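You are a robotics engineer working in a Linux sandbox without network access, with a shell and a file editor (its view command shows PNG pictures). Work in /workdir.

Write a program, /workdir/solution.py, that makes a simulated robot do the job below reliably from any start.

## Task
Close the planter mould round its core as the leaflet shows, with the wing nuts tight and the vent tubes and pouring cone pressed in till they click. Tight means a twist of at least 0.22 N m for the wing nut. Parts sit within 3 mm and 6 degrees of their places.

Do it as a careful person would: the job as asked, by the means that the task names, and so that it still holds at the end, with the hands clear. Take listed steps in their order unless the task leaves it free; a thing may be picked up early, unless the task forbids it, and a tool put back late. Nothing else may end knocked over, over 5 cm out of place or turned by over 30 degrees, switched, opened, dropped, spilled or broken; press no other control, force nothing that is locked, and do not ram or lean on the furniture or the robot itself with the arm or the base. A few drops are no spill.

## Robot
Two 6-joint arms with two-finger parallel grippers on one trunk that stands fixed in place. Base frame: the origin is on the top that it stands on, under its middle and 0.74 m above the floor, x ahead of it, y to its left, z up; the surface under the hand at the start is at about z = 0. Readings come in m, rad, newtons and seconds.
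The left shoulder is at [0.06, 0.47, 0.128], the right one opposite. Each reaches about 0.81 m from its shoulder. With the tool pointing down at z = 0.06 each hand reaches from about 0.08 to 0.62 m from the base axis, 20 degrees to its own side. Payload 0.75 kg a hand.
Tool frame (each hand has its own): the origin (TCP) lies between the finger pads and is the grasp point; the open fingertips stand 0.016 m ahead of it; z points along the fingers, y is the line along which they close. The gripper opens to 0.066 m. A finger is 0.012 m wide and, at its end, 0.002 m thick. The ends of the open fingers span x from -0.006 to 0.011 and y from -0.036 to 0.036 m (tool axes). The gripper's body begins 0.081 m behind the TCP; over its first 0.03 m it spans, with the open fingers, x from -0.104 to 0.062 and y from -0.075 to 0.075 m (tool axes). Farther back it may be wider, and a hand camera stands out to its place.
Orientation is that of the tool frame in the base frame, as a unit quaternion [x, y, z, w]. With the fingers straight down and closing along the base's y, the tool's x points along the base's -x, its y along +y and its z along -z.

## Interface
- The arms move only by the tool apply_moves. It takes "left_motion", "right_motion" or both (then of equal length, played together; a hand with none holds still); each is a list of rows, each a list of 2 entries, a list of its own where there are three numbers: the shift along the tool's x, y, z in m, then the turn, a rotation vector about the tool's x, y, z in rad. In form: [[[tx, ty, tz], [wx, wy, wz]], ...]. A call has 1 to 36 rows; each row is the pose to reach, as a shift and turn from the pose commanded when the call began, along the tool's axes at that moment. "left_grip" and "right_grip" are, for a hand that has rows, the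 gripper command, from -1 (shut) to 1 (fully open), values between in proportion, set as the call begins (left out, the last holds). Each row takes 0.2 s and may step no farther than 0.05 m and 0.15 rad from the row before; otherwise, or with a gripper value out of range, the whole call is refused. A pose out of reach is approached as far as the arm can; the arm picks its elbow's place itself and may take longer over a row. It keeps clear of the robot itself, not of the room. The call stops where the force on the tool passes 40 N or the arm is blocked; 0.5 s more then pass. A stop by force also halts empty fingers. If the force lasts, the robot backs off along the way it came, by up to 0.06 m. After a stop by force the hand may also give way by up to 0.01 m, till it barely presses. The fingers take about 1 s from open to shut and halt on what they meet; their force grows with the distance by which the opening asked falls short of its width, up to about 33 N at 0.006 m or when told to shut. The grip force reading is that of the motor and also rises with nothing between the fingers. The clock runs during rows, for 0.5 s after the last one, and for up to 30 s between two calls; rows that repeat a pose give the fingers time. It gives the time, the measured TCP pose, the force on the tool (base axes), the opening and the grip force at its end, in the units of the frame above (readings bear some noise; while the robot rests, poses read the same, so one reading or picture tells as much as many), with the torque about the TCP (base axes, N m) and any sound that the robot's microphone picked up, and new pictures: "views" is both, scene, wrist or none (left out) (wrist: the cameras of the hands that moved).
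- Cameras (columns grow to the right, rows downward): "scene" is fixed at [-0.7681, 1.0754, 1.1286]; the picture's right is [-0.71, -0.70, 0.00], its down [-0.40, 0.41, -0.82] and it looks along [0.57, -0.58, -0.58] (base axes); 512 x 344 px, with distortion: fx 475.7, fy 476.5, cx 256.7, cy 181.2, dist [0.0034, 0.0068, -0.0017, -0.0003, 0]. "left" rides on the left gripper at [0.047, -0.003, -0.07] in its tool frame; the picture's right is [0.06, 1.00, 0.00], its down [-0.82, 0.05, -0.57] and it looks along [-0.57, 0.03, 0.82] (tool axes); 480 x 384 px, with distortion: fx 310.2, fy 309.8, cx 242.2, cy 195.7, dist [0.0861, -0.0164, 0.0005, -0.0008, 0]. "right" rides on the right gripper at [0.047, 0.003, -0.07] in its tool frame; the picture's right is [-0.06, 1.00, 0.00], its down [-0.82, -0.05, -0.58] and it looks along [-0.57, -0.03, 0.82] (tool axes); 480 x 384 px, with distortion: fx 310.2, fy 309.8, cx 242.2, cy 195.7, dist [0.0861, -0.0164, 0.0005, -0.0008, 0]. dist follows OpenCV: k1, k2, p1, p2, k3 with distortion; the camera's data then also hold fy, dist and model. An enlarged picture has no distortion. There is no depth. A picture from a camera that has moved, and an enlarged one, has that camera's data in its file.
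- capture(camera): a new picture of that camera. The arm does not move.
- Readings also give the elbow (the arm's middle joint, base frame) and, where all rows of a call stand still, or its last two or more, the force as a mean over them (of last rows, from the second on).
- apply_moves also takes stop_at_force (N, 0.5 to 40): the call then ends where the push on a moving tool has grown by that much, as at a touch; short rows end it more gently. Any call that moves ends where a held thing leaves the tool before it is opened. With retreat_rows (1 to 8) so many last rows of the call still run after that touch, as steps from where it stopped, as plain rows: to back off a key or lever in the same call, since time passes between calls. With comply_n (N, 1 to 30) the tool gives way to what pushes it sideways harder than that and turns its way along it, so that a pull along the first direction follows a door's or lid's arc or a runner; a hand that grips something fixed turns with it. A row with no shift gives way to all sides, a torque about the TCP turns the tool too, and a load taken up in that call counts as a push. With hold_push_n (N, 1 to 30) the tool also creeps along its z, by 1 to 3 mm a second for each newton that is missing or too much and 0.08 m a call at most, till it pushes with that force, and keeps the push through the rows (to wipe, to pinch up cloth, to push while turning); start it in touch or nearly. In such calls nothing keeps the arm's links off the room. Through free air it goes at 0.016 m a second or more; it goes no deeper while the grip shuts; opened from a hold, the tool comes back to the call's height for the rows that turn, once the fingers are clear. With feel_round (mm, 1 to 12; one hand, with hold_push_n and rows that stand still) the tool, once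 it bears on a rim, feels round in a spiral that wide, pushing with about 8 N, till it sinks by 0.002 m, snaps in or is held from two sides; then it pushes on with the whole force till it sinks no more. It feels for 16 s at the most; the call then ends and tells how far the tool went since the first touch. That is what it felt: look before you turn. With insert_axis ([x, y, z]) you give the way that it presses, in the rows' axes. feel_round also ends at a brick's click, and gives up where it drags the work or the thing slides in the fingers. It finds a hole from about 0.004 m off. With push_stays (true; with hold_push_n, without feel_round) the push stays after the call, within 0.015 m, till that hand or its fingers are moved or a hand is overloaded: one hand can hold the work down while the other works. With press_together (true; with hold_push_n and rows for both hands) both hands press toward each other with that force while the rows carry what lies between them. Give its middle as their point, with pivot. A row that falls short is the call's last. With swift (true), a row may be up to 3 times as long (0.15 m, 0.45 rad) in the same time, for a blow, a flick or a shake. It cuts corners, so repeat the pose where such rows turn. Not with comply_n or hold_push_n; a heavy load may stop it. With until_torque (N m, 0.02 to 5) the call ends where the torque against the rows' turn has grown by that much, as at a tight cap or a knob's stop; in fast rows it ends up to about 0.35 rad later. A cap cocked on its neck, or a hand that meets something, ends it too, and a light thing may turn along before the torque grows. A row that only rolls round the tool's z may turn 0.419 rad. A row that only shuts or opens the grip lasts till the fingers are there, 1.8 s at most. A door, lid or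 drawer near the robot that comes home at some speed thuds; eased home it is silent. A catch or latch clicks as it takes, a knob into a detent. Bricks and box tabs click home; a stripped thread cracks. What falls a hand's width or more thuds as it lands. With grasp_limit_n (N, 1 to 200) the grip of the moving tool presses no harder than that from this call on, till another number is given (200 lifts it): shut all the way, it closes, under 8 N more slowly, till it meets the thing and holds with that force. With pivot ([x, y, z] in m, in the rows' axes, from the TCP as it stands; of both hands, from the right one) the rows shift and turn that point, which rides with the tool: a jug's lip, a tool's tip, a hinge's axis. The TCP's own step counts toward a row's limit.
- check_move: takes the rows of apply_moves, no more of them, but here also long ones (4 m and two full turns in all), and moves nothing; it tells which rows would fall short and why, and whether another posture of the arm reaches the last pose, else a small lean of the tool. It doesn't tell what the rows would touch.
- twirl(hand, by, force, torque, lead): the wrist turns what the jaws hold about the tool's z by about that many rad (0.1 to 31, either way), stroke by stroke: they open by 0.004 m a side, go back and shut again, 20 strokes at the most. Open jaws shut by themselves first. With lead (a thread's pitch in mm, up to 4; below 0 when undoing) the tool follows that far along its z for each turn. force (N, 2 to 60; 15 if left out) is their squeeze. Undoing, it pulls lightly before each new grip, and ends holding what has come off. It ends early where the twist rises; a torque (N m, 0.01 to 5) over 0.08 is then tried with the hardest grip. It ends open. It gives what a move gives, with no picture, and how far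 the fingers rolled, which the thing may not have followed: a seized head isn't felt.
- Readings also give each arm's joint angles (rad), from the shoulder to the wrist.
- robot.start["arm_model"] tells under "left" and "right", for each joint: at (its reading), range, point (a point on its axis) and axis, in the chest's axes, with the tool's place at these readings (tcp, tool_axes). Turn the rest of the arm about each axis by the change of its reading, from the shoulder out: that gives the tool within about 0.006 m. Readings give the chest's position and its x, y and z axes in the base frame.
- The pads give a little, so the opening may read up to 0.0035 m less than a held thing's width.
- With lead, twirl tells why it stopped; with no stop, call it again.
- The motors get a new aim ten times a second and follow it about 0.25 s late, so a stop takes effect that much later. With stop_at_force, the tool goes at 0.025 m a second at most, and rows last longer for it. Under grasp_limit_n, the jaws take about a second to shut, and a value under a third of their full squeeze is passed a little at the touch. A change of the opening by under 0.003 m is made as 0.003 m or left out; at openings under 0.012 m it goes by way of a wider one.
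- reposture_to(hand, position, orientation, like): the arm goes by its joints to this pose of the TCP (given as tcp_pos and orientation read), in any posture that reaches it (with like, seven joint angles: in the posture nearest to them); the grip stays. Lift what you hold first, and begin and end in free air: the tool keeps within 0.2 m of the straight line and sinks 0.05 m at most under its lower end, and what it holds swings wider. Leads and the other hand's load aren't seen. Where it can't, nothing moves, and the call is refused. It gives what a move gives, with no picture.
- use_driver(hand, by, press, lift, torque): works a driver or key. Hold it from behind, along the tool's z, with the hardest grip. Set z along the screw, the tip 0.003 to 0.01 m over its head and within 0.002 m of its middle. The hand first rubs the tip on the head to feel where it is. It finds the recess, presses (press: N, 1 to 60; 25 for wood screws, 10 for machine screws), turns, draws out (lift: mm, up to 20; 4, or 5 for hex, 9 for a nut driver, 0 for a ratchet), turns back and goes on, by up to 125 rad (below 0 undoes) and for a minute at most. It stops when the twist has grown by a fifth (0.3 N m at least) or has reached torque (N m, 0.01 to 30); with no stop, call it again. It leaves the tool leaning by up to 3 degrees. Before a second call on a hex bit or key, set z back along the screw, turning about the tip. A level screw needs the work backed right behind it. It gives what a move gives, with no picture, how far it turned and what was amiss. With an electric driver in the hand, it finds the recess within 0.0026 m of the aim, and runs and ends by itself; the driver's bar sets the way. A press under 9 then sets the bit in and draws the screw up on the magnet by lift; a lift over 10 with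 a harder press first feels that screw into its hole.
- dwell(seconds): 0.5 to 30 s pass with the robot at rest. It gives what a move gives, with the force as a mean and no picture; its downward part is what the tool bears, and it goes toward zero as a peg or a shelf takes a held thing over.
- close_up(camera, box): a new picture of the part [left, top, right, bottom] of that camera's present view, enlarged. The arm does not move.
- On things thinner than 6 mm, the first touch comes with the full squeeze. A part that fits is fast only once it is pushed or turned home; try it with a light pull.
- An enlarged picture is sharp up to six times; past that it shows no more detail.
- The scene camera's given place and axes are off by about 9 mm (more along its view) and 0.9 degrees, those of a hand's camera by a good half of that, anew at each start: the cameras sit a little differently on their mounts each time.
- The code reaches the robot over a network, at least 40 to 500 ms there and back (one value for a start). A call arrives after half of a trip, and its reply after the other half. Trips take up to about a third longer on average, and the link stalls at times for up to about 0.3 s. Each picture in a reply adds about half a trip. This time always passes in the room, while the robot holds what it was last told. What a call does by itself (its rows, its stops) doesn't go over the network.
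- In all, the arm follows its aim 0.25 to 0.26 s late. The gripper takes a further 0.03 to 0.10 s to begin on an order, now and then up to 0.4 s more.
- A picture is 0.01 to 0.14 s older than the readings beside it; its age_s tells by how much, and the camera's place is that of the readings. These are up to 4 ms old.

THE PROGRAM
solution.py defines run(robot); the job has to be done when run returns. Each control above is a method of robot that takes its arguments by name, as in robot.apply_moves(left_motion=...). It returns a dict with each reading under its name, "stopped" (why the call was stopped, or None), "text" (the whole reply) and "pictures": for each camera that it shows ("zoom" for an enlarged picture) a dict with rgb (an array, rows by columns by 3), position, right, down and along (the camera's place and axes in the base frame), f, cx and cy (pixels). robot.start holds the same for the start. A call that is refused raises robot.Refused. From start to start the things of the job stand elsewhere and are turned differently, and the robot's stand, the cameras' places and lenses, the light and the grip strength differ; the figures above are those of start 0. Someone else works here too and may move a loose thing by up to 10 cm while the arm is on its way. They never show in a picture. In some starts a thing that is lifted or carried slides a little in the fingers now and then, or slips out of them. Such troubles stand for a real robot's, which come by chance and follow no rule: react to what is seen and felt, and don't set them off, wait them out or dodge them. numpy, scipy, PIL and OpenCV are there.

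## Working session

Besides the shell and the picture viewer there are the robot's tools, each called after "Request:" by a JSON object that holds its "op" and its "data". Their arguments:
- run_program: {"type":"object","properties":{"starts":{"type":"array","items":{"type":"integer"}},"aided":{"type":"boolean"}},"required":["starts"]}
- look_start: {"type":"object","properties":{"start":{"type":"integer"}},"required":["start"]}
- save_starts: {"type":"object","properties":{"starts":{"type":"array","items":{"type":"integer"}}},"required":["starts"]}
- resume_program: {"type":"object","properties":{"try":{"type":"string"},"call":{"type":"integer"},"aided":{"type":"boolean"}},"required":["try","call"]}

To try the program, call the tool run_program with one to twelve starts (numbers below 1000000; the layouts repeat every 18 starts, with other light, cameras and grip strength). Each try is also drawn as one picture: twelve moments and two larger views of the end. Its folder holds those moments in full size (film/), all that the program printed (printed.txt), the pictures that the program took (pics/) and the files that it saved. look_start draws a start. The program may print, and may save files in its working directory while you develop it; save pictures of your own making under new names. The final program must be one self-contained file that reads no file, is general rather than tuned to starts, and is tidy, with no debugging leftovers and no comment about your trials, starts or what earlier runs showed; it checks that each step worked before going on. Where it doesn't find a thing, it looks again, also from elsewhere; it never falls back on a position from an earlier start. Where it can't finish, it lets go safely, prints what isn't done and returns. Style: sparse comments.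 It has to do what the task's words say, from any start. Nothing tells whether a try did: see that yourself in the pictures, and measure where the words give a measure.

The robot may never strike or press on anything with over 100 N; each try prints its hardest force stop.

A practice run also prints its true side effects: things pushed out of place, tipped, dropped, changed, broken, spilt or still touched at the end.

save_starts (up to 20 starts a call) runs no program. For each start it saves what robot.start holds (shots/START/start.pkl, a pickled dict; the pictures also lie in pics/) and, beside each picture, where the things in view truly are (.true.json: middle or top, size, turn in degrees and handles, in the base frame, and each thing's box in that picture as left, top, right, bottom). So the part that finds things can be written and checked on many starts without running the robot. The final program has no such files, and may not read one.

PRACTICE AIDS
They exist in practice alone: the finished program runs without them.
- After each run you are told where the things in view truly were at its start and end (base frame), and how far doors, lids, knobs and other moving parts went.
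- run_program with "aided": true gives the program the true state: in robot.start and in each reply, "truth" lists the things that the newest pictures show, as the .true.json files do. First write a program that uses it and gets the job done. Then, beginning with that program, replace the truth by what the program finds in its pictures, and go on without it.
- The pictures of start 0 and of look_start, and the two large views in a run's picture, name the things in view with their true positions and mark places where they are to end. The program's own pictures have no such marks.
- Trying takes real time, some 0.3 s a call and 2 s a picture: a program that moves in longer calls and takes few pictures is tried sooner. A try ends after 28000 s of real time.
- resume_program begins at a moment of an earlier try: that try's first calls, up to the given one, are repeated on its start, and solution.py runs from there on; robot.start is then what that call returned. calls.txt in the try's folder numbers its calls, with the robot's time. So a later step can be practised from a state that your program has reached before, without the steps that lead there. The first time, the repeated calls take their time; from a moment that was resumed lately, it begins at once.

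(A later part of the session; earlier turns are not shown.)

```bash
cd /workdir; cat src/i_start.py src/g_find.py
```

```text
# ---------------------------------------------------------------- getting to know the table

def places(lo, hi):
    grid = np.mgrid[lo[0]:hi[0]:0.03, lo[1]:hi[1]:0.03].reshape(2, -1).T
    grid = np.c_[grid, np.full(len(grid), 0.03)]
    return grid[Map(STAND).gaps(grid) > 0]


TABLE = (0.0, -0.58), (0.66, 0.63)
LID_TOP = 0.116
FLOORS = 0, 0.019, LID_TOP      # the table, the plate or a block, the lid


def cover(height):
    """What the arms keep above until they know what stands on the table."""
    return [(prism(box(500, 800), 0, height, ANY), shift(0.3))]


class Bench(Hands):
    def calibrate_fingers(self, cal, arm):
        poses = [self.gaze(arm, np.array([0.3, arm.shoulder[1] / 2, 0]), 0.42, yaw * DEG, 15 * DEG)
                 for yaw in range(0, 360, 30)]
        q = self.usable(arm, poses, self.map())
        self.travel(arm, arm.fk(min(q, key=lambda p: duration([arm.q, p]))), OPEN)
        arm.gain = table_gain(self.robot.capture(camera=arm.side)["pictures"][arm.side]["rgb"])
        shots = [self.shoot(arm)]
        for opening in (0.04, 0.018):
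            arm.set_fingers(opening)
            shots.append(self.shoot(arm))
        cal.add_fingers(shots, (8 * MM, 3 * MM, 1 * MM, 0.4 * MM))
        return shots

    def landmark(self, thing, shot, guess, error):
        spread = np.array([1, 1, 1, 0.25, 0.25, 0.25]) * error / MM
        return Fit(thing.kind.mesh, guess, [shot], frame(thing.centre()), spread, error, self.around(thing))

    def calibrate_on_plate(self, cal, shot):
        plate, centre = self.plate, self.plate.pose[:2, 3]
        guesses = [plate.pose]
        if sum(s.arm is shot.arm for s, t in cal.sightings if t) < 3:
            found = Search([shot], centre - 0.15, centre + 0.15).find(PLATE, 1, [], 0)
            guesses += [PLATE.nearest(f.pose, plate.pose) for f in found]
        fit = max((self.landmark(plate, shot, guess, 12 * MM) for guess in guesses), key=lambda f: f.quality)
        fit = self.landmark(plate, shot, fit.pose, 6 * MM)
        self.note("cal", shot, fit, cal)
        if fit.quality > 0.6:
            cal.add(shot, plate, fit)
            cal.solve()

    def calibrate_on_all(self, cal, shots, error):
        for thing in self.things:
            for shot in seeing(shots, thing.centre(), 0.9):
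                fit = self.landmark(thing, shot, thing.pose, error)
                cal.sightings.pop((shot, thing), None)
                if fit.quality > 0.6 and fit.seen > 60:
                    cal.add(shot, thing, fit)
        cal.solve()
        self.note("calibrated", cal)

    def first_sight(self, kind, shots):
        """The thing's pose in the first picture that shows it well; the cameras do not agree yet."""
        for shot in shots:
            for fit in Search([shot]).find(kind, 1, [], 0):
                self.note("first", kind, fit)
                if fit.quality > 0.6:
                    return fit.pose
        raise Trouble("the %s was not found" % kind.name)

    def place_leaflet(self, guess, shots):
        """The leaflet's stand is only to be kept clear of, by a wider margin where it was seen poorly."""
        shots = [s for s in shots if s.view.inside(s.pixels(apply(guess, LEAFLET.points[::50]))).mean() > 0.1]
        fit = shots and Fit(LEAFLET.mesh, guess, shots, frame(guess[:3, 3]), (15, 15, 1, 0.2, 0.5, 3), 15 * MM)
        pose, margin = (fit.pose, 0.011) if fit and fit.support > 0.5 and fit.seen > 250 else (guess, 0.02)
        self.note("leaflet", margin, U(pose), fit and (round(fit.support, 2), fit.seen))
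        self.leaflet = [(LEAFLET.mesh, shift(x, y) @ pose) for x in (-margin, 0) for y in (-margin, margin)]

    def missing(self, kind):
        return kind.count - sum(t.kind is kind for t in self.things)

    def add_found(self, kind, search, enough=ENOUGH, fallen=False):
        """Where a thing was sought in vain before, it takes more to believe in one."""
        count = self.missing(kind)
        fits = search.find(kind, count, self.meshes() + STAND + self.leaflet, 4, fallen) if count else []
        for fit in fits:
            fit.support -= 0.06 * sum(t.kind is kind and norm(t.centre() - fit.centre) < 0.015 for t in self.missed)
        fits.sort(key=lambda f: -f.support)
        self.note("found", kind, fits)
        self.things += [Thing(kind, kind.settled(fit.pose, fit.pose)) for fit in fits[:count] if fit.support > enough]

    def take_stock(self, kinds, shots, fallen=False):
        """Finds all things of these kinds, and takes more pictures for as long as some are missing."""
        for attempt in range(3):
            if attempt:
                shots += self.survey(places(*TABLE), 0.38, 4, shots)
            search = Search(shots)
            for kind in kinds:
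                if kind is CLIP:
                    self.clips_in_sockets(shots)
                self.add_found(kind, search, ENOUGH - 0.05 * attempt, fallen or attempt > 0)
            if not any(self.missing(kind) for kind in kinds):
                break

    def clips_in_sockets(self, shots):
        for holder in [t for t in self.things if t.kind is CLIP_BLOCK]:
            sockets = apply(holder.pose, np.outer([-78, -26, 26, 78], EX) * MM)[:, :2]
            search = Search(shots, sockets.min(0) - 0.01, sockets.max(0) + 0.01)
            search.within &= norm(search.ground[:, :, None] - sockets, axis=3).min(2) < 0.009
            self.add_found(CLIP, search, 0.3)

    def look_for(self, kind):
        """Looks where a thing was last seen, also on top of other things, and then all over the table."""
        if kind in self.last_seen:
            centre = self.last_seen.pop(kind)[:2]
            shots = self.survey(places(centre - 0.13, centre + 0.13), 0.32, 3)
            for floor in FLOORS:
                self.add_found(kind, Search(shots, centre - 0.2, centre + 0.2, floor), 0.52, True)
        if self.missing(kind):
            shots = self.survey(places(*TABLE), 0.42, 10)
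            for floor in FLOORS:
                self.add_found(kind, Search(shots, floor=floor), 0.5, True)
        if self.missing(kind):
            self.take_stock([kind], shots, True)

    def get_ready(self):
        cal = Calibration(self.arms)
        self.fixtures = cover(130)
        for arm in self.arms:
            self.park(arm)
        scene = Shot(None, self.robot.capture(camera="scene")["pictures"]["scene"])
        self.fixtures = cover(260)
        hands = [shot for arm in self.arms[::-1] for shot in self.calibrate_fingers(cal, arm)]
        shots = self.survey(places(*TABLE), 0.42, 10)
        plate, leaflet = (self.first_sight(kind, [scene] + shots) for kind in (PLATE, LEAFLET))
        self.plate = Thing(PLATE, plate)
        self.things = [self.plate]
        self.fixtures = cover(130) + [(LEAFLET.mesh, shift(-0.02, y) @ leaflet) for y in (-0.02, 0.02)]
        close = []
        for arm in self.arms[::-1]:
            for _ in self.tour(arm, self.varied_views(arm, apply(self.plate.pose, [0, 0, 0.04]), 5)):
                close.append(self.shoot(arm, self.plate.points(), 0.015))
                self.calibrate_on_plate(cal, close[-1])
        cal.add_fingers(hands, [0.6 * MM])
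        self.calibrate_on_all(cal, shots + close, 6 * MM)
        self.place_leaflet(frame(self.plate.pose[:3, 3] - plate[:3, 3]) @ leaflet, shots + close)
        self.take_stock([LID, QUARTER, CORE], shots)
        for error in (8 * MM, 4 * MM):
            self.calibrate_on_all(cal, shots + close, error)
        self.take_stock([VENT_BLOCK, CLIP_BLOCK, CLIP, TUBE, CONE, NUT], shots)
        self.fixtures = self.leaflet
        self.note("stock", shots)
# ---------------------------------------------------------------- finding things

ENOUGH = 0.45       # share of a thing's edges that a picture has to bear out


def clues(shot):
    """For each colour class, how much each pixel speaks for it; grey things show by their contrast."""
    view = shot.view
    size = max(5, int(5 * MM * view.f / shot.camera()[2, 3]) | 1)
    out = likeness(view.rgb)
    out[WHITE] *= ramp(view.rgb.min(2), 0.45, 0.62)
    contrast = cv2.morphologyEx(np.sqrt(view.rgb.mean(2)), cv2.MORPH_GRADIENT, np.ones((size, size)))
    coloured = cv2.dilate(out[[ORANGE, GREEN, BLUE]].max(0), np.ones((size + 2, size + 2)))
    out[STEEL] = ramp(contrast, 0.04, 0.14) * (1 - coloured)
    return out


def silhouette(shot, placed, floor=0.0):
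    """Where the fingers are in a picture, and what stands higher than a floor."""
    mask = np.zeros(shot.view.size[::-1], np.uint8)
    C = inv(shot.camera())
    stage = Stage(shot.fingers() + [(m, C @ T) for m, T in placed] + [(FINGERS[0], shift(z=-1))])
    high = apply(shot.camera(), np.dstack([stage.xy, np.ones_like(stage.w)]) / stage.w[..., None])[..., 2].max(1)
    uv = shot.view.c + shot.view.f * stage.xy[high > floor + 0.004]
    for corners in np.round(np.clip(uv, -9000, 9000)).astype(np.int32):
        cv2.fillConvexPoly(mask, corners, 1)
    return cv2.dilate(mask, np.ones((7, 7), np.uint8))


def seeing(shots, point, within=1.05):
    """The shots that show a point, the nearest to their middle first."""
    off = [abs((shot.pixels(point) / shot.view.size - [0.5, 0.45]) * 2).max() for shot in shots]
    return [shots[k] for k in np.argsort(off) if off[k] < within]


class Search:
    """Looks for things in several pictures at once: every place on the table is tried against the colours seen
    along the rays through it, and the best places are checked by fitting the thing's edges."""

    CELL = 0.003

    def __init__(self, shots, lo=(-0.04, -0.6), hi=(0.69, 0.6), floor=0.0):
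        self.shots, self.clues, self.floor = shots, [clues(shot) for shot in shots], floor
        self.chance = np.random.default_rng(0)
        self.ground = np.mgrid[lo[0] - 0.06:hi[0] + 0.06:self.CELL, lo[1] - 0.06:hi[1] + 0.06:self.CELL]
        self.ground = self.ground.transpose(1, 2, 0)
        self.within = ((self.ground > lo) & (self.ground < hi)).all(2) & (norm(self.ground, axis=2) > 0.1)

    def level(self, z):
        return np.dstack([self.ground, np.full(self.within.shape, self.floor + z)])

    def layer(self, maps, z):
        total, P = 0, self.level(z)
        for shot, picture in zip(self.shots, maps):
            uv = np.clip(shot.pixels(P), -9, 9000).astype(np.float32)
            total = total + cv2.remap(picture, uv, None, cv2.INTER_LINEAR)
        return total[..., 0] / np.maximum(total[..., 1], 1)

    def votes(self, kind, rest, maps):
        """Yaws and, for each, how well the thing would explain the colours at every place."""
        P = apply(rest, kind.marks)
        levels = np.linspace(P[:, 2].max(), P[:, 2].min(), min(5, int(np.ptp(P[:, 2]) / 0.012) + 1), endpoint=False)
        if np.ptp(P[:, 2]) < 0.025:
            slices = [(self.layer(maps, np.percentile(P[:, 2], 75)), P)]
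        else:
            slices = [(self.layer(maps, z), P[abs(P[:, 2] - z) < 0.0065]) for z in levels]
        yaws = np.arange(0, 360 / (kind.order or 360) if abs(rest[2, 2]) > 0.99 else 360, 15) * DEG
        if kind is LEAFLET:
            yaws = np.arange(-12, 13, 6) * DEG
        half = int(norm(P[:, :2], axis=1).max() / self.CELL) + 6
        scores = np.zeros((len(yaws),) + self.within.shape, np.float32)
        for score, yaw in zip(scores, yaws):
            for layer, points in slices:
                inside = np.zeros((2 * half + 1,) * 2, np.float32)
                i, j = np.round(apply(turn(z=yaw), points)[:, :2] / self.CELL).astype(int).T + half
                inside[i, j] = 1
                halo = cv2.dilate(inside, np.ones((9, 9))) - cv2.dilate(inside, np.ones((5, 5)))
                score += cv2.filter2D(layer, -1, inside / inside.sum() - 0.7 * halo / halo.sum()) / len(slices)
        return yaws, scores

    def best_views(self, kind, pose, free):
        """The shots that show most of a thing, the best first."""
        P, worth = apply(pose, kind.points[::len(kind.points) // 40 + 1]), []
        for shot, mask in zip(self.shots, free):
            uv = shot.pixels(P)
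            u, v = uv[shot.view.inside(uv, 3)].astype(int).T
            worth.append((mask[v, u].sum() / len(P)) ** 2 * shot.view.f / norm(P[0] - shot.camera()[:3, 3]))
        return [self.shots[k] for k in np.argsort(worth)[::-1] if worth[k] > 0.4 * max(worth)]

    @staticmethod
    def fit(kind, guess, shot, known, error, count):
        centre = apply(guess, kind.centre)
        near = [(m, T) for m, T in known if norm(apply(T, m.V.mean(0)) - centre) < 0.2]
        axes = flat(*centre[:2], heading(guess[:, 2]), centre[2])
        sway = (0.3, 0.3) if abs(guess[2, 2]) > 0.9 else (8, 2)
        return Fit(kind.mesh, guess, [shot], axes, (8, 8, 1, *sway, 15), error, near, count)

    def check(self, kind, guesses, views, known):
        """The guess that fits best, each picture for itself since they agree only to some millimetres."""
        error, options = 0.002 + 0.03 * max(kind.size), []
        rough = sorted((self.fit(kind, g, views[0], known, error, 50) for g in guesses), key=lambda f: -f.support)
        for first in rough:
            if len(options) < 3 and all(kind.differ(first.pose, o.pose) > 0.003 for o in options):
                fits = [self.fit(kind, first.pose, shot, known, error, 120) for shot in views[:3]]
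                best = max(fits, key=lambda f: f.support * f.seen ** 0.3)
                best.support = (2 * best.support + np.mean([f.support for f in fits])) / 3
                options.append(best)
        return max(options, key=lambda f: f.support)

    def variants(self, kind, pose, rests):
        """Other ways in which a thing might lie at about the same place."""
        centre, scatter = apply(pose, kind.centre)[:2], self.chance.normal
        return [flat(*scatter(centre, 0.003), heading(pose[:, 2]) - heading(rest[:, 2]) + scatter(yaw, 8) * DEG, self.floor)
                @ rest for rest in rests if abs(rest[2, 2]) < 0.9 for yaw in (-45, -20, 0, 0, 20, 45, 90, 160, 200, 270)]

    def find(self, kind, count, known, tries=3, fallen=False):
        """Fits for up to `count` things besides the known ones, and the failed candidates, the best first."""
        holders = [(m, T) for m, T in known if kind in (CLIP, TUBE) and (m.C == WOOD).all() and not self.floor]
        solid = [(m, T) for m, T in known if not holders or (m.C != WOOD).any()]
        free = [np.float32(1 - silhouette(shot, solid, self.floor)) for shot in self.shots]
        maps = [np.dstack([clue[kind.clue].max(0) * mask, mask]) for clue, mask in zip(self.clues, free)]
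        rests = kind.rests + (kind.fallen if fallen else [])
        ballots = [self.votes(kind, rest, maps) for rest in rests]
        sockets = Map(holders + STAND).gaps(self.level(0)) < 0
        for rest, (_, scores) in zip(rests, ballots):
            scores *= sockets == (apply(rest, kind.mesh.V)[:, 2].min() > MM)
        heights, found = Map(solid + STAND), []
        vacant = self.within & (heights.gaps(self.level(0.004)) > (0 if self.floor else 0.003))
        if self.floor:
            vacant &= heights.gaps(self.level(-0.004)) <= 0
        best = np.max([scores.max(0) for _, scores in ballots], 0)
        for _ in range(count + tries):
            vote, peak = (best * vacant).max(), self.ground.reshape(-1, 2)[(best * vacant).argmax()]
            good = [f for f in found if f.support > ENOUGH]
            if vote < 0.1 or len(good) >= count and vote < 0.7 * min(f.vote for f in good[:count]):
                break
            near = vacant & (norm(self.ground - peak, axis=2) < 0.006 + 0.2 * max(kind.size))
            vacant &= norm(self.ground - peak, axis=2) > 0.004 + 0.5 * np.sort(kind.size)[1]
            guesses = [(s[near].max(), flat(*self.ground[near][s[near].argmax()], yaw, self.floor) @ rest)
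                       for rest, (yaws, scores) in zip(rests, ballots) for yaw, s in zip(yaws, scores)]
            guesses = sorted(guesses, key=lambda o: -o[0])[:max(24, 12 * len(rests))]
            guesses = [g for v, g in guesses if v > 0.8 * vote - 0.05]
            views = self.best_views(kind, guesses[0], free)
            if not views:
                continue
            others = known + [(kind.mesh, f.pose) for f in good]
            fit = self.check(kind, guesses, views, others)
            for _ in range(3):
                if fallen and 0.35 < fit.support < 0.65:
                    fit = self.check(kind, self.variants(kind, fit.pose, rests) + [fit.pose], views, others)
            fit.vote, fit.centre = vote, apply(fit.pose, kind.centre)
            twins = [f for f in found if norm(f.centre - fit.centre) < 0.004 + 0.6 * min(kind.size)]
            if all(fit.support > f.support for f in twins):
                found = sorted([f for f in found if f not in twins] + [fit], key=lambda f: -f.support)
            if fit.support > ENOUGH:
                vacant &= Map([(kind.mesh, fit.pose)]).gaps(self.level(0)) > 0.003
        return found
```

```bash
cd /workdir; cat src/f_plan.py src/c_parts.py
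```

```text
# ---------------------------------------------------------------- clearance and routes

FINGER_POINTS, BODY_POINTS = surface(FINGERS[0], 0.008), surface(BODY, 0.015)


def hand_points(opening, load=None):
    """The hand and what it holds, in the tool's frame."""
    one = FINGER_POINTS + [0, opening / 2, 0]
    return np.concatenate([one, one * [1, -1, 1], BODY_POINTS] + ([] if load is None else [load]))


class Map:
    """Heights of what stands on the table, grown by several margins."""

    CELL, CORNER, SHAPE = 0.002, np.array([-0.3, -0.9]), (600, 900)
    MARGINS = np.float32([0, 2, 4, 6, 8, 12, 18, 26]) * np.float32(MM)

    def __init__(self, meshes):
        tri = np.concatenate([apply(T, m.V)[m.F[m.N @ T[2, :3] > 0.02]] for m, T in meshes])
        tri = tri[np.argsort(tri[:, :, 2].max(1))]
        cells = np.round(16 * (tri[:, :, 1::-1] - self.CORNER[::-1]) / self.CELL).astype(np.int32)
        height = np.full(self.SHAPE, -1, np.float32)
        for corners, z in zip(cells, tri[:, :, 2].max(1).tolist()):
            cv2.fillConvexPoly(height, corners, z, cv2.LINE_8, 4)
        layers = []
        for margin in self.MARGINS:
            r = int(round(margin / self.CELL))
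            layers.append(cv2.dilate(height, (np.hypot(*np.mgrid[-r:r + 1, -r:r + 1]) < r + 0.45).astype(np.uint8)))
        self.layers = np.stack(layers, -1)

    def gaps(self, P):
        """Each point's distance from the things on the table; below 0 inside them."""
        cell = np.clip(np.round((P[..., :2] - self.CORNER) / self.CELL).astype(int), 0, np.array(self.SHAPE) - 1)
        above = P[..., 2:].astype(np.float32) - self.layers[cell[..., 0], cell[..., 1]]
        return np.minimum(above, self.MARGINS).max(-1)

    def clearance(self, arm, q, points, table=0.0):
        """For each posture in q. `table` is added to the height over the table top."""
        out = []
        for chunk in np.array_split(q, len(q) // 60 + 1):
            elbow, wrist, T = arm.chain(chunk)
            P = placed(T, points)
            forearm = wrist[:, None] + np.linspace(0, 1, 12)[:, None] * (elbow - wrist)[:, None] - 0.04 * EZ
            gap = np.minimum(self.gaps(P).min(1), self.gaps(forearm).min(1))
            out.append(np.minimum(gap, P[..., 2].min(1) + table))
        return np.concatenate(out)


def line(arm, start, end, step=0.015):
    """Postures along a straight line between two poses of the tool, without the first."""
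    move = untwist(inv(start) @ end)
    n = int(max(norm(move[:3]) / step, norm(move[3:]) / 0.1)) + 1
    return arm.ik(np.array([start @ twist(move * k / n) for k in range(1, n + 1)]))


def duration(path):
    return sum(abs((b - a) * [1.5, 1.5, 1.5, 1, 1, 1]).max() for a, b in zip(path, path[1:]))


def route(arm, goal, obstacles, points):
    """Postures that lead to a goal, rising at both ends and between them as far as needed, and their clearance."""
    def raised(q, heights):
        out = [arm.ik(shift(z=h) @ arm.fk(q)) for h in heights]
        return [(0, q)] + [(h, p) for h, p in zip(heights, out) if arm.ease(p) > min(0, arm.ease(q)) - 0.005
                           and abs(p - q).max() < 1.5]

    def upright(q, h):
        return list(line(arm, arm.fk(q), shift(z=h) @ arm.fk(q), 0.04)) if h else []

    start, chance, options = arm.q, np.random.default_rng(0), []
    ends = [raised(q, (0.03, 0.06, 0.1, 0.15, 0.22)) for q in (start, goal)]
    ample = min([0.02] + [obstacles.clearance(arm, np.array([q for _, q in end]), points).max() - MM for end in ends])
    for up, a in ends[0]:
        for down, b in ends[1]:
            half = (a + b) / 2
            detours = half - [0, 0.2, 0, 0, 0, 0] + chance.normal(size=(240 // len(ends[0]) // len(ends[1]), 6)) * 0.35
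            for middle in [m for _, m in raised(half, (0.07, 0.15, 0.25))] + [half - [0, 0.4, 0, 0, 0, 0], *detours]:
                options.append((duration([start, a, middle, b, goal]), up, down, [a, middle, b]))
    best = None
    for _, up, down, via in sorted(options, key=lambda o: o[0]):
        q = np.concatenate([np.linspace(a, b, int(duration([a, b]) / 0.06) + 2) for a, b in zip(via, via[1:])])
        floor = min(0, arm.ease(via[0]), arm.ease(via[2])) - 0.1
        within = arm.ease(q).min() > floor and arm.slack(via[1]) > 0.04
        gap = obstacles.clearance(arm, q[::4], points).min() if within else -1
        if best is None or gap > best[0] + MM:
            gap = min(gap, obstacles.clearance(arm, q, points).min())
            if best is None or gap > best[0] + MM:
                best = gap, upright(start, up) + via[1:2] + upright(goal, down)[::-1] + [goal]
            if gap > ample:
                break
    return best[1], best[0]


BACK = shift(z=-0.055)
RELAY = 3           # the cost of putting a part down on its way


def cheapest(options, surcharge):
    """Of (cost, ...) tuples, the one that is cheapest with its surcharge; None if none is finite."""
    best = None
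    for option in sorted((o for o in options if o[0] < np.inf), key=lambda o: o[0])[:400]:
        if best and option[0] >= best[0]:
            break
        cost = option[0] + surcharge(*option[1:])
        if cost < (best[0] if best else np.inf):
            best = (cost,) + option[1:]
    return best


class Planner:
    """Chooses the arm, the grip and the end pose for bringing a part from one place to another."""

    def __init__(self, arms, kind, obstacles, shelf=()):
        self.arms, self.kind, self.obstacles, self.shelf = arms, kind, obstacles, list(shelf)

    @staticmethod
    def strain(arm, tools):
        ease = np.min([arm.ease(arm.ik(T)) for T in tools], 0)
        return np.where(ease > 0.02, 6 * np.maximum(0, 0.3 - ease), np.inf)

    def room(self, arm, grip, pose):
        """A cost for how near the open hand comes to other things."""
        q = arm.ik(pose @ grip.pose @ np.array([np.eye(4), BACK]))
        gap = self.obstacles.clearance(arm, q, hand_points(grip.opening), table=0.02).min()
        return max(0, 9 - gap / MM) ** 2 / 10 if gap > 0.0005 else np.inf

    def at_rest(self, arm, grip, poses):
        """The cost of taking the part, or of putting it down, at each of the poses."""
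        T = poses @ grip.pose
        dip, low = grip.dip(T), (T[:, 2, :3] @ grip.bulk.T).min(1) + T[:, 2, 3]
        ok = (low > 0.004) & (dip < 0.004) & (T[:, 2, 2] < 0.1)
        cost = 2 * (1 + T[:, 2, 2]) + 2 * abs(T[:, 2, 1]) + 400 * dip + 200 * np.maximum(0, 0.012 - low)
        cost[~ok], T = np.inf, T[ok]
        if ok.any():
            cost[ok] += self.strain(arm, [T, T @ BACK, shift(z=0.06) @ T])
        return cost

    def take(self, arm, grip, pose):
        cost = self.at_rest(arm, grip, pose[None])[0]
        return cost + self.room(arm, grip, pose) if cost < np.inf else cost

    def takes(self, pose, failed=()):
        options = [(self.take(arm, grip, pose) + 2 * failed.count(grip), arm, grip)
                   for arm in self.arms for grip in self.kind.grips]
        return sorted((o for o in options if o[0] < np.inf), key=lambda o: o[0])

    def end(self, arm, grip, goals, rise, near=None):
        """The cheapest of the goals for this grip, to be come at from `rise` above."""
        T = goals @ grip.pose
        costs = grip.cost + self.strain(arm, [T, shift(z=rise / 2) @ T, shift(z=rise) @ T, T @ BACK])
        if near is not None:
            costs = costs + 0.1 * abs(arm.ik(T) - near).max(1)
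        return cheapest(zip(costs, goals), lambda goal: self.room(arm, grip, goal))

    def direct(self, takes, pose, goals, rise):
        ends = {}

        def surcharge(arm, grip):
            ends[arm, grip] = self.end(arm, grip, goals, rise, arm.ik(pose @ grip.pose))
            return ends[arm, grip][0] - grip.cost if ends[arm, grip] else np.inf

        best = cheapest([(c + grip.cost, arm, grip) for c, arm, grip in takes], surcharge)
        return best and best + (ends[best[1:]][1],)

    def spots(self, stands):
        """Poses at which the part could be put down, and a cost for each."""
        grid = np.mgrid[0.12:0.53:0.035, -0.42:0.45:0.035].reshape(2, -1).T
        grid = grid[self.obstacles.gaps(np.c_[grid, np.zeros(len(grid))]) > 0.025]
        ground = np.array([flat(x, y, yaw * DEG) for x, y in grid for yaw in range(0, 360, 30)])
        poses = np.concatenate([ground @ rest for _, rest in stands])
        gap = self.obstacles.gaps(placed(poses, self.kind.points[::len(self.kind.points) // 30]) * [1, 1, 0]).min(1)
        costs = np.repeat([cost for cost, _ in stands], len(ground)) + 100 * (0.026 - gap)
        return np.array(list(poses[gap > 0.01]) + self.shelf), np.r_[costs[gap > 0.01], [0.5] * len(self.shelf)]

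    def relay(self, takes, goals, rise):
        """A spot from which the part can be taken in a better way, if need be after one more such stop."""
        spots, stop = self.spots(self.kind.stands)
        if not (takes and len(spots)):
            return None
        stop += 0.5 * norm(spots[:, :2, 3] - goals[0, :2, 3], axis=1)
        hands = [(arm, grip) for arm in self.arms for grip in self.kind.grips]
        at = np.array([self.at_rest(*hand, spots) for hand in hands])
        ends = [row.min() + hand[1].cost < np.inf and self.end(*hand, goals, rise) for hand, row in zip(hands, at)]
        ends = np.array([end[0] if end else np.inf for end in ends])
        onward = np.minimum(ends, RELAY + (at + stop + (at + ends[:, None]).min(0)).min(1))
        first = np.array([c + 2 * (grip.cost == np.inf) + at[hands.index((arm, grip))] for c, arm, grip in takes])
        second = at + onward[:, None]
        options = [(first[i, k] + stop[k] + second[j, k], takes[i][1:], hands[j], spots[k])
                   for k, (i, j) in enumerate(zip(first.argmin(0), second.argmin(0)))]
        best = cheapest(options, lambda a, b, spot: self.room(*a, spot) + self.room(*b, spot))
        return best and (best[0] + RELAY, *best[1], best[3])
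# ---------------------------------------------------------------- the parts (sizes in mm)

QUARTER_TURN = np.pi / 2
DOWN = turn(y=np.pi)
TIP = 0.016


def plate_mesh():
    slab = lathe([(148.5, 0), (148.5, 17), (147.1, 18), (0, 18)], STEEL, 4, [0.2, 0, 0.3, 0])
    disc = lathe([(54.15, 18), (52.35, 23.5), (0, 23.5)], ORANGE, 48)
    pin = lathe([(5.5, 23.5), (5.5, 37), (3.9, 41), (0, 41)], STEEL, 16)
    post = prism([(7.47 * np.cos(a), 7.47 * np.sin(a)) for a in np.arange(6) * np.pi / 3], 18, 108.1, STEEL)
    post += lathe([(3.87, 108.1), (3.87, 122), (1.8, 126.4), (0, 126.4)], STEEL, 12)
    peg = lathe([(3.85, 18), (3.85, 26), (1.9, 30), (0, 30)], STEEL, 12)
    corner = post.moved(shift(94 * MM)) + peg.moved(shift(72 * MM))
    return (slab + corner.round_z(4)).moved(turn(z=np.pi / 4)) + disc + pin


def quarter_mesh():
    a = np.linspace(-0.784, 0.784, 13)
    wall = [(62 * np.cos(t), 62 * np.sin(t)) for t in a] + [(55 * np.cos(t), 55 * np.sin(t)) for t in a[::-1]]
    mesh = prism(wall, 0, 89.8, [YELLOW] * 12 + [LINER] * 14, ORANGE, ([1] * 14 + [0.1] * 11 + [1]) * 2)
    mesh.V[:13, :2] *= 61 / 62
    flange = [(61.7, 0.1), (83.8, 0.1), (83.8, 6.5), (78.3, 6.5), (78.3, 4.3), (61.7, 4.3)]
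    mesh += prism(flange, 0, 89.3, [ORANGE] + [YELLOW] * 5, YELLOW).moved(turn(z=-np.pi / 4))
    mesh += prism([(x, -y) for x, y in flange[::-1]], 0, 89.3, YELLOW).moved(turn(z=np.pi / 4))
    mesh += prism(mirrored([(83, 3.7), (81.2, 7.9), (77, 9.7), (60.5, 11.8)]), 0, 5, YELLOW)
    return mesh + lathe([(4.5, 5.05), (4.2, 5.05), (0, 5.05)], [YELLOW, HOLE], 16, [0, 1, 0]).moved(shift(72 * MM))


def clip_mesh():
    half = [(8.3, 7.6), (8.07, 8.75), (7.42, 9.72), (6.45, 10.37), (5.3, 10.6), (-8.23, 10.6),
            (-8.23, 5.4), (-5.25, 5.4), (-5.25, 7.75), (2.1, 7.75)]
    return prism(mirrored(half), 0, 84, BLACK)


def lid_mesh():
    z = 7.95
    corner = lathe([(4.9, z), (4.6, z), (0, z)], [YELLOW, HOLE], 16, [0, 1, 0]).moved(shift(66.47 * MM, 66.47 * MM))
    vent = lathe([(7.8, z), (5.4, z), (4, z), (0, z)], [BLUE, YELLOW, HOLE], 16).moved(shift(43 * MM))
    boss = lathe([(16, 7.9), (16, 30), (8.4, 30), (8.4, 7.9)], WHITE, 32, [1, 1, 1, 0])
    return prism(box(78, 78), 0, 7.9, YELLOW) + (corner + vent).round_z(4) + boss


def nut_mesh():
    hub = lathe([(4.2, 11), (4.2, 0), (9.2, 0), (7, 11), (4.2, 11)], STEEL, 20)
    wing = prism([(8.3, 2.2), (11.8, 2.8), (19.8, 11), (19.8, 19.6), (19.1, 21.3), (17.6, 22.7), (14.9, 22.9),
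                  (12.2, 22.2), (6.3, 11.2)], -1.7, 1.7, STEEL)
    return hub + wing.moved(turn(x=QUARTER_TURN)).round_z(2)


FINGER_RINGS = ((-73, -30, 27, 8, 30), (-50, -30, 27, 6.5, 27), (-30, -19.15, 16.35, 4.61, 22.7),
                (16, -2.5, 7.5, -0.09, 1.55))


def finger_mesh(side):
    V = [(x, side * y, z) for z, a, b, c, d in FINGER_RINGS for x, y in ((b, c), (b, d), (a, d), (a, c))]
    F = prism(box(1, 1), 0, 1, BLACK).F
    F = np.concatenate([F[:8], F[:8] + 4, F[:8] + 8, F[9::2] + 8])
    mesh = solid(V, F[:, ::side], BLACK, 1.0)
    mesh.W[mesh.E[:, 1] < 12] = 0
    return mesh


FINGERS = finger_mesh(1), finger_mesh(-1)


def fingers(gap):
    mesh = FINGERS[0].moved(shift(y=gap / 2)) + FINGERS[1].moved(shift(y=-gap / 2))
    mesh.crease[:] = False
    return mesh


def block(x0, x1, y, z0, z1):
    return prism([(x1, -y), (x1, y), (x0, y), (x0, -y)], z0, z1, BLACK)


BODY = (block(-41, 34, 79, -104, -78) + block(-29, 21, 79, -80, -69) + block(-45, 35, 35, -230, -104)
        + block(-111, -45, 29, -137, -88) + block(30, 66, 24, -94, -67))
UPRIGHT, ON_ITS_SIDE = np.eye(4), turn(x=QUARTER_TURN)


class Grip:
    """A way to hold a part: the tool's pose in the part's frame.

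    The fingers close level along `yaw`; a positive `lean` brings the camera over the part. Angles in degrees.
    `cost` says how poorly the camera then sees the part go in; `rest` is how the part lies meanwhile;
    `give` is how far the opening may read under the width.
    """

    def __init__(self, point, yaw, lean, width, room, beyond, cost, rest=UPRIGHT, give=4.5):
        self.point = np.array([2.5, 0, 16 - beyond]) * MM
        self.pose = (frame(np.array(point) * MM) @ inv(rest) @ turn(z=(yaw - 90) * DEG) @ DOWN @ turn(y=lean * DEG)
                     @ frame(-self.point))
        self.width, self.least, self.cost = width * MM, (width - give) * MM, cost
        self.opening = min(OPEN, (width + 2 * room) * MM)
        corners = np.r_[FINGERS[0].V + [0, self.opening / 2, 0], FINGERS[1].V - [0, self.opening / 2, 0], BODY.V]
        self.tips, self.bulk = corners[corners[:, 2] > 0], corners[corners[:, 2] < 0]

    def dip(self, T):
        """How far the open fingertips would reach into the table."""
        return np.maximum(0, 0.5 * MM - placed(T, self.tips)[..., 2].min(-1))


def pinches(point, yaws, leans, width, room, beyond, **more):
    return [Grip(point, yaw, lean, width, room, beyond, cost, **more) for yaw in yaws for lean, cost in leans.items()]


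def quarter_grips():
    """By the top of the wall; and, when it has fallen over, across a corner, by a flange or by the foot."""
    def at(r, a, z):
        return r * np.cos(a * DEG), r * np.sin(a * DEG), z

    costs = {(0, 0): 0, (0, 15): 0.2, (15, 0): 0.5, (15, 15): 0.3, (15, 28): 1.2, (28, 15): 1.5, (28, 28): 2,
             (-15, 0): 1.5, (-15, -10): 2.5, (-30, 0): 8}
    grips = [Grip(at(58.5, a, 77), a + flip, lean, 7, 5, 4, cost)
             for (lean, aside), cost in costs.items() for a, flip in ((-aside, 0), (aside, 180))]
    for side in (1, -1):
        for lean in (55, 65, 75, 90, 110, 130, -55, -65, -75, -90, -110, -130):
            turned, z = np.sign(lean) * 90, 55 if abs(lean) < 90 else 42
            grips.append(Grip(at(69.4, 45 * side, z), 135 * side + turned, lean, 28.8, 5, 5, np.inf))
            grips.append(Grip(at(81, 42.7 * side, z), 45 * side + turned, lean, 6.5, 4, 8, np.inf))
    return grips + pinches((73, 0, 2.5), (0, 180), RELAY_ONLY, 5, 6, 5, rest=ON_ITS_FLANGES, give=3.5)


class Kind:
    """order: how many turns about z look the same (0: all); clue: what marks it in a picture;
    laid: how it can lie besides upright; fallen: how else it may end up; stands: how it is put down, at what cost."""

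    def __init__(self, name, mesh, order, count, clue, grips=(), laid=(), fallen=(), stands=((0, UPRIGHT),)):
        self.name, self.mesh, self.order, self.count, self.clue = name, mesh, order, count, clue
        self.grips, self.points = list(grips), surface(mesh, 0.007)
        self.marks = surface(mesh, 0.003, range(11) if STEEL in clue else clue)
        self.centre = (mesh.V.min(0) + mesh.V.max(0)) / 2
        self.size = np.ptp(mesh.V, axis=0)
        self.rests, self.fallen = [self.resting(T) for T in (UPRIGHT, *laid)], [self.resting(T) for T in fallen]
        self.stands = [(cost, self.resting(T)) for cost, T in stands]
        self.flips = [UPRIGHT]

    def resting(self, T):
        return shift(*-apply(T, self.centre)[:2], -apply(T, self.mesh.V)[:, 2].min()) @ T

    def turned(self, pose, by):
        """The pose that looks the same and is turned about its own axis by about that much."""
        step = 2 * np.pi / (self.order or 1000)
        return pose @ turn(z=step * np.round(by / step))

    def nearest(self, pose, like):
        """Of the poses that look the same, the one that is nearest to another."""
        pose = max((pose @ flip for flip in self.flips), key=lambda T: T[:3, 2] @ like[:3, 2])
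        return self.turned(pose, heading((inv(pose) @ like)[:, 0]))

    def differ(self, a, b):
        """How far the thing's points lie apart at two poses, at most."""
        P = self.points[::10]
        return norm(apply(inv(a) @ self.nearest(b, a), P) - P, axis=1).max()

    def settled(self, pose, like):
        """A fitted pose, put exactly at the rest that it is close to."""
        pose = self.nearest(pose, like)
        if abs(pose[2, 2]) < 0.9:
            pose = self.turned(pose, wrap(heading(pose[2]) - QUARTER_TURN))
        up = max(((pose @ flip)[:3, :3] @ rest[2, :3] for rest in self.rests + self.fallen for flip in self.flips),
                 key=lambda v: v[2])
        return about(pose, apply(pose, self.centre), swing(up, EZ)) if angle(up, EZ) < 6 * DEG else pose


ROUND = range(0, 360, 20)
MILD = {0: 0, 15: 0.2, 30: 0.8, -15: 1, -30: 3}
SIDEWAYS = {90: 0.3, 75: 0, 60: 0, 50: 0.3, 40: 1, -40: 8, -50: 8, -60: 8, -75: 8, -90: 8}
STEEP = {45: 1.5, 60: 2, -45: 5, -60: 6}
ASKEW = -30, 0, 30, 150, 180, 210
RELAY_ONLY = dict.fromkeys(range(-45, 46, 15), np.inf)
FROM_BELOW = dict.fromkeys((105, 120, -105, -120), np.inf)
ON_ITS_WINGS, ON_ITS_RIM = turn(x=121 * DEG), turn(x=65.7 * DEG)
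ON_ITS_BACK, ON_ITS_FLANGES = turn(y=102.4 * DEG), turn(y=-QUARTER_TURN)

PLATE = Kind("plate", plate_mesh(), 4, 1, [ORANGE])
CORE = Kind("core", lathe([(0, 0), (28.4, 0), (26, 66), (23.5, 69), (0, 69)], GREEN, 32), 0, 1, [GREEN],
            pinches((0, 0, 54), ROUND, MILD, 53, 7, 4) + pinches((0, 0, 54), (0, 180), STEEP, 53, 7, 5)
            + pinches((0, 0, 42), (0, 180), RELAY_ONLY, 54, 6, 5, rest=ON_ITS_SIDE),
            fallen=[turn(x=92 * DEG)], stands=[(0, UPRIGHT), (3, turn(x=92 * DEG))])
QUARTER = Kind("quarter", quarter_mesh(), 1, 4, [ORANGE, YELLOW], quarter_grips(),
               fallen=[ON_ITS_BACK, ON_ITS_FLANGES], stands=[(0, UPRIGHT), (5, ON_ITS_BACK), (5, ON_ITS_FLANGES)])
CLIP = Kind("clip", clip_mesh(), 1, 4, [BLACK],
            pinches((0, 0, 73), (90, 270), {0: 0, 15: 0, 30: 0.5, 45: 1, 60: 2, -15: 3, -30: 8, -45: 8}, 21.2, 5, 4)
            + pinches((0, 0, 73), (0, 180), {0: 1, 15: 1, 30: 1.5, 45: 2, 60: 3, -45: 8}, 16.5, 5, 4)
            + pinches((0, 0, 42), (90, 270), dict.fromkeys((90, -90), np.inf), 21.2, 5, 4)
            + pinches((0, 0, 42), (0, 180), dict.fromkeys((90, -90), np.inf), 16.5, 5, 4),
            fallen=[turn(y=QUARTER_TURN), turn(y=-QUARTER_TURN), ON_ITS_SIDE],
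            stands=[(1, UPRIGHT)] + [(0, turn(*v)) for v in np.array([EX, -EX, EY, -EY]) * QUARTER_TURN])
LID = Kind("lid", lid_mesh(), 4, 1, [YELLOW], pinches((0, 0, 18), ROUND, MILD, 32, 8, 4))
NUT = Kind("wing nut", nut_mesh(), 2, 4, [STEEL],
           pinches((0, 0, 15), (0, 180), {**SIDEWAYS, **MILD, **FROM_BELOW}, 39.6, 6, 5)
           + pinches((0, 0, 6), (70, 90, 110, 250, 270, 290), RELAY_ONLY, 16, 6, 3, rest=ON_ITS_SIDE, give=7),
           [ON_ITS_SIDE], [ON_ITS_WINGS] + [ON_ITS_SIDE @ turn(z=roll * DEG) for roll in (-22, 22)],
           [(0, UPRIGHT), (3.5, ON_ITS_WINGS)])
TUBE = Kind("vent tube", lathe([(3, 10), (3, 0), (3.01, 0), (3.75, 1.5), (3.75, 7.07), (6.35, 7.07), (6.35, 49),
                                (4, 49), (4, 30)], BLUE, 20, [0, 0.3, 1, 1, 1, 1, 1, 0.3, 0]), 0, 4, [BLUE],
            pinches((0, 0, 36), (0, 180), SIDEWAYS, 12.7, 7, 3.5) + pinches((0, 0, 40), ROUND, MILD, 12.7, 7, 3.5)
            + sum((pinches((0, 0, z), ASKEW, RELAY_ONLY, 12.7, 8, 3.5, rest=ON_ITS_SIDE) for z in (17, 39)), [])
            + sum((pinches((x, 0, 24.5), (90, 270), RELAY_ONLY, 49, 6, 2, rest=ON_ITS_SIDE) for x in (-4, 0, 4)), []),
            [ON_ITS_SIDE], stands=[(0, ON_ITS_SIDE)])
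CONE = Kind("pouring cone", lathe([(0, 0), (7, 0), (8.26, 2), (8.26, 15.4), (14.05, 15.4), (14.05, 19.5), (26, 41.2),
                                   (26, 55.2), (24.3, 55.2), (24.3, 41.2), (5, 19.5)], WHITE, 32,
                                  [0, 1, 1, 1, 1, 1, 1, 1, 1, 0, 0]), 0, 1, [STEEL],
            pinches((0, 0, 46), ROUND, MILD, 52, 7, 3, give=10)
            + pinches((0, 0, 48), (0, 180), {**STEEP, **FROM_BELOW}, 52, 7, 4, give=10)
            + pinches((0, 0, 9), (0, 180), dict.fromkeys((115, 125, -115, -125), np.inf), 16.5, 6, 1),
            [ON_ITS_RIM], [DOWN], [(0, UPRIGHT), (1, ON_ITS_RIM)])
CLIP.flips.append(shift(z=0.084) @ turn(x=np.pi))
VENT_BLOCK = Kind("vent block", prism(box(140, 30), 0, 22, WOOD), 2, 1, [WOOD])
CLIP_BLOCK = Kind("clip block", prism(box(110, 22.5), 0, 18, WOOD), 2, 1, [WOOD])
CLIP.rests.append(shift(z=0.005))
TUBE.rests.append(shift(z=0.009))
CONE.marks = CONE.marks[CONE.marks[:, 2] > 0.052]
LEAFLET = Kind("leaflet", prism([(1.5, 0), (1.5, 297)] + [(-1.5, h) for h in range(297, -1, -11)], -210, 210, WHITE)
               .moved(turn(y=30 * DEG) @ turn(x=QUARTER_TURN)), 1, 1, [WHITE])

FOOT = (lathe([(111, 0), (111, 20), (0, 20)], BLACK, 8).moved(turn(z=np.pi / 8))
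        + lathe([(75, 20), (75, 130), (0, 130)], BLACK, 12)
        + prism(box(70, 75), 0, 75, BLACK).moved(shift(-0.12)))
MAST = sum((prism(box(27, 27), 0, 150 + 50 * k, BLACK).moved(shift(-0.015 * k)) for k in range(12)),
           lathe([(56, 0), (56, 47), (44, 47), (44, 100), (0, 100)], BLACK, 12))
STAND = [(MAST, shift()), (FOOT, shift(0.06, 0.47)), (FOOT, shift(0.06, -0.47))]
BEYOND = [(prism(box(600, 100), 0, z, ANY), shift(0.3, y)) for y, z in ((0.75, 80), (0.83, 380), (-0.88, 380))]
```

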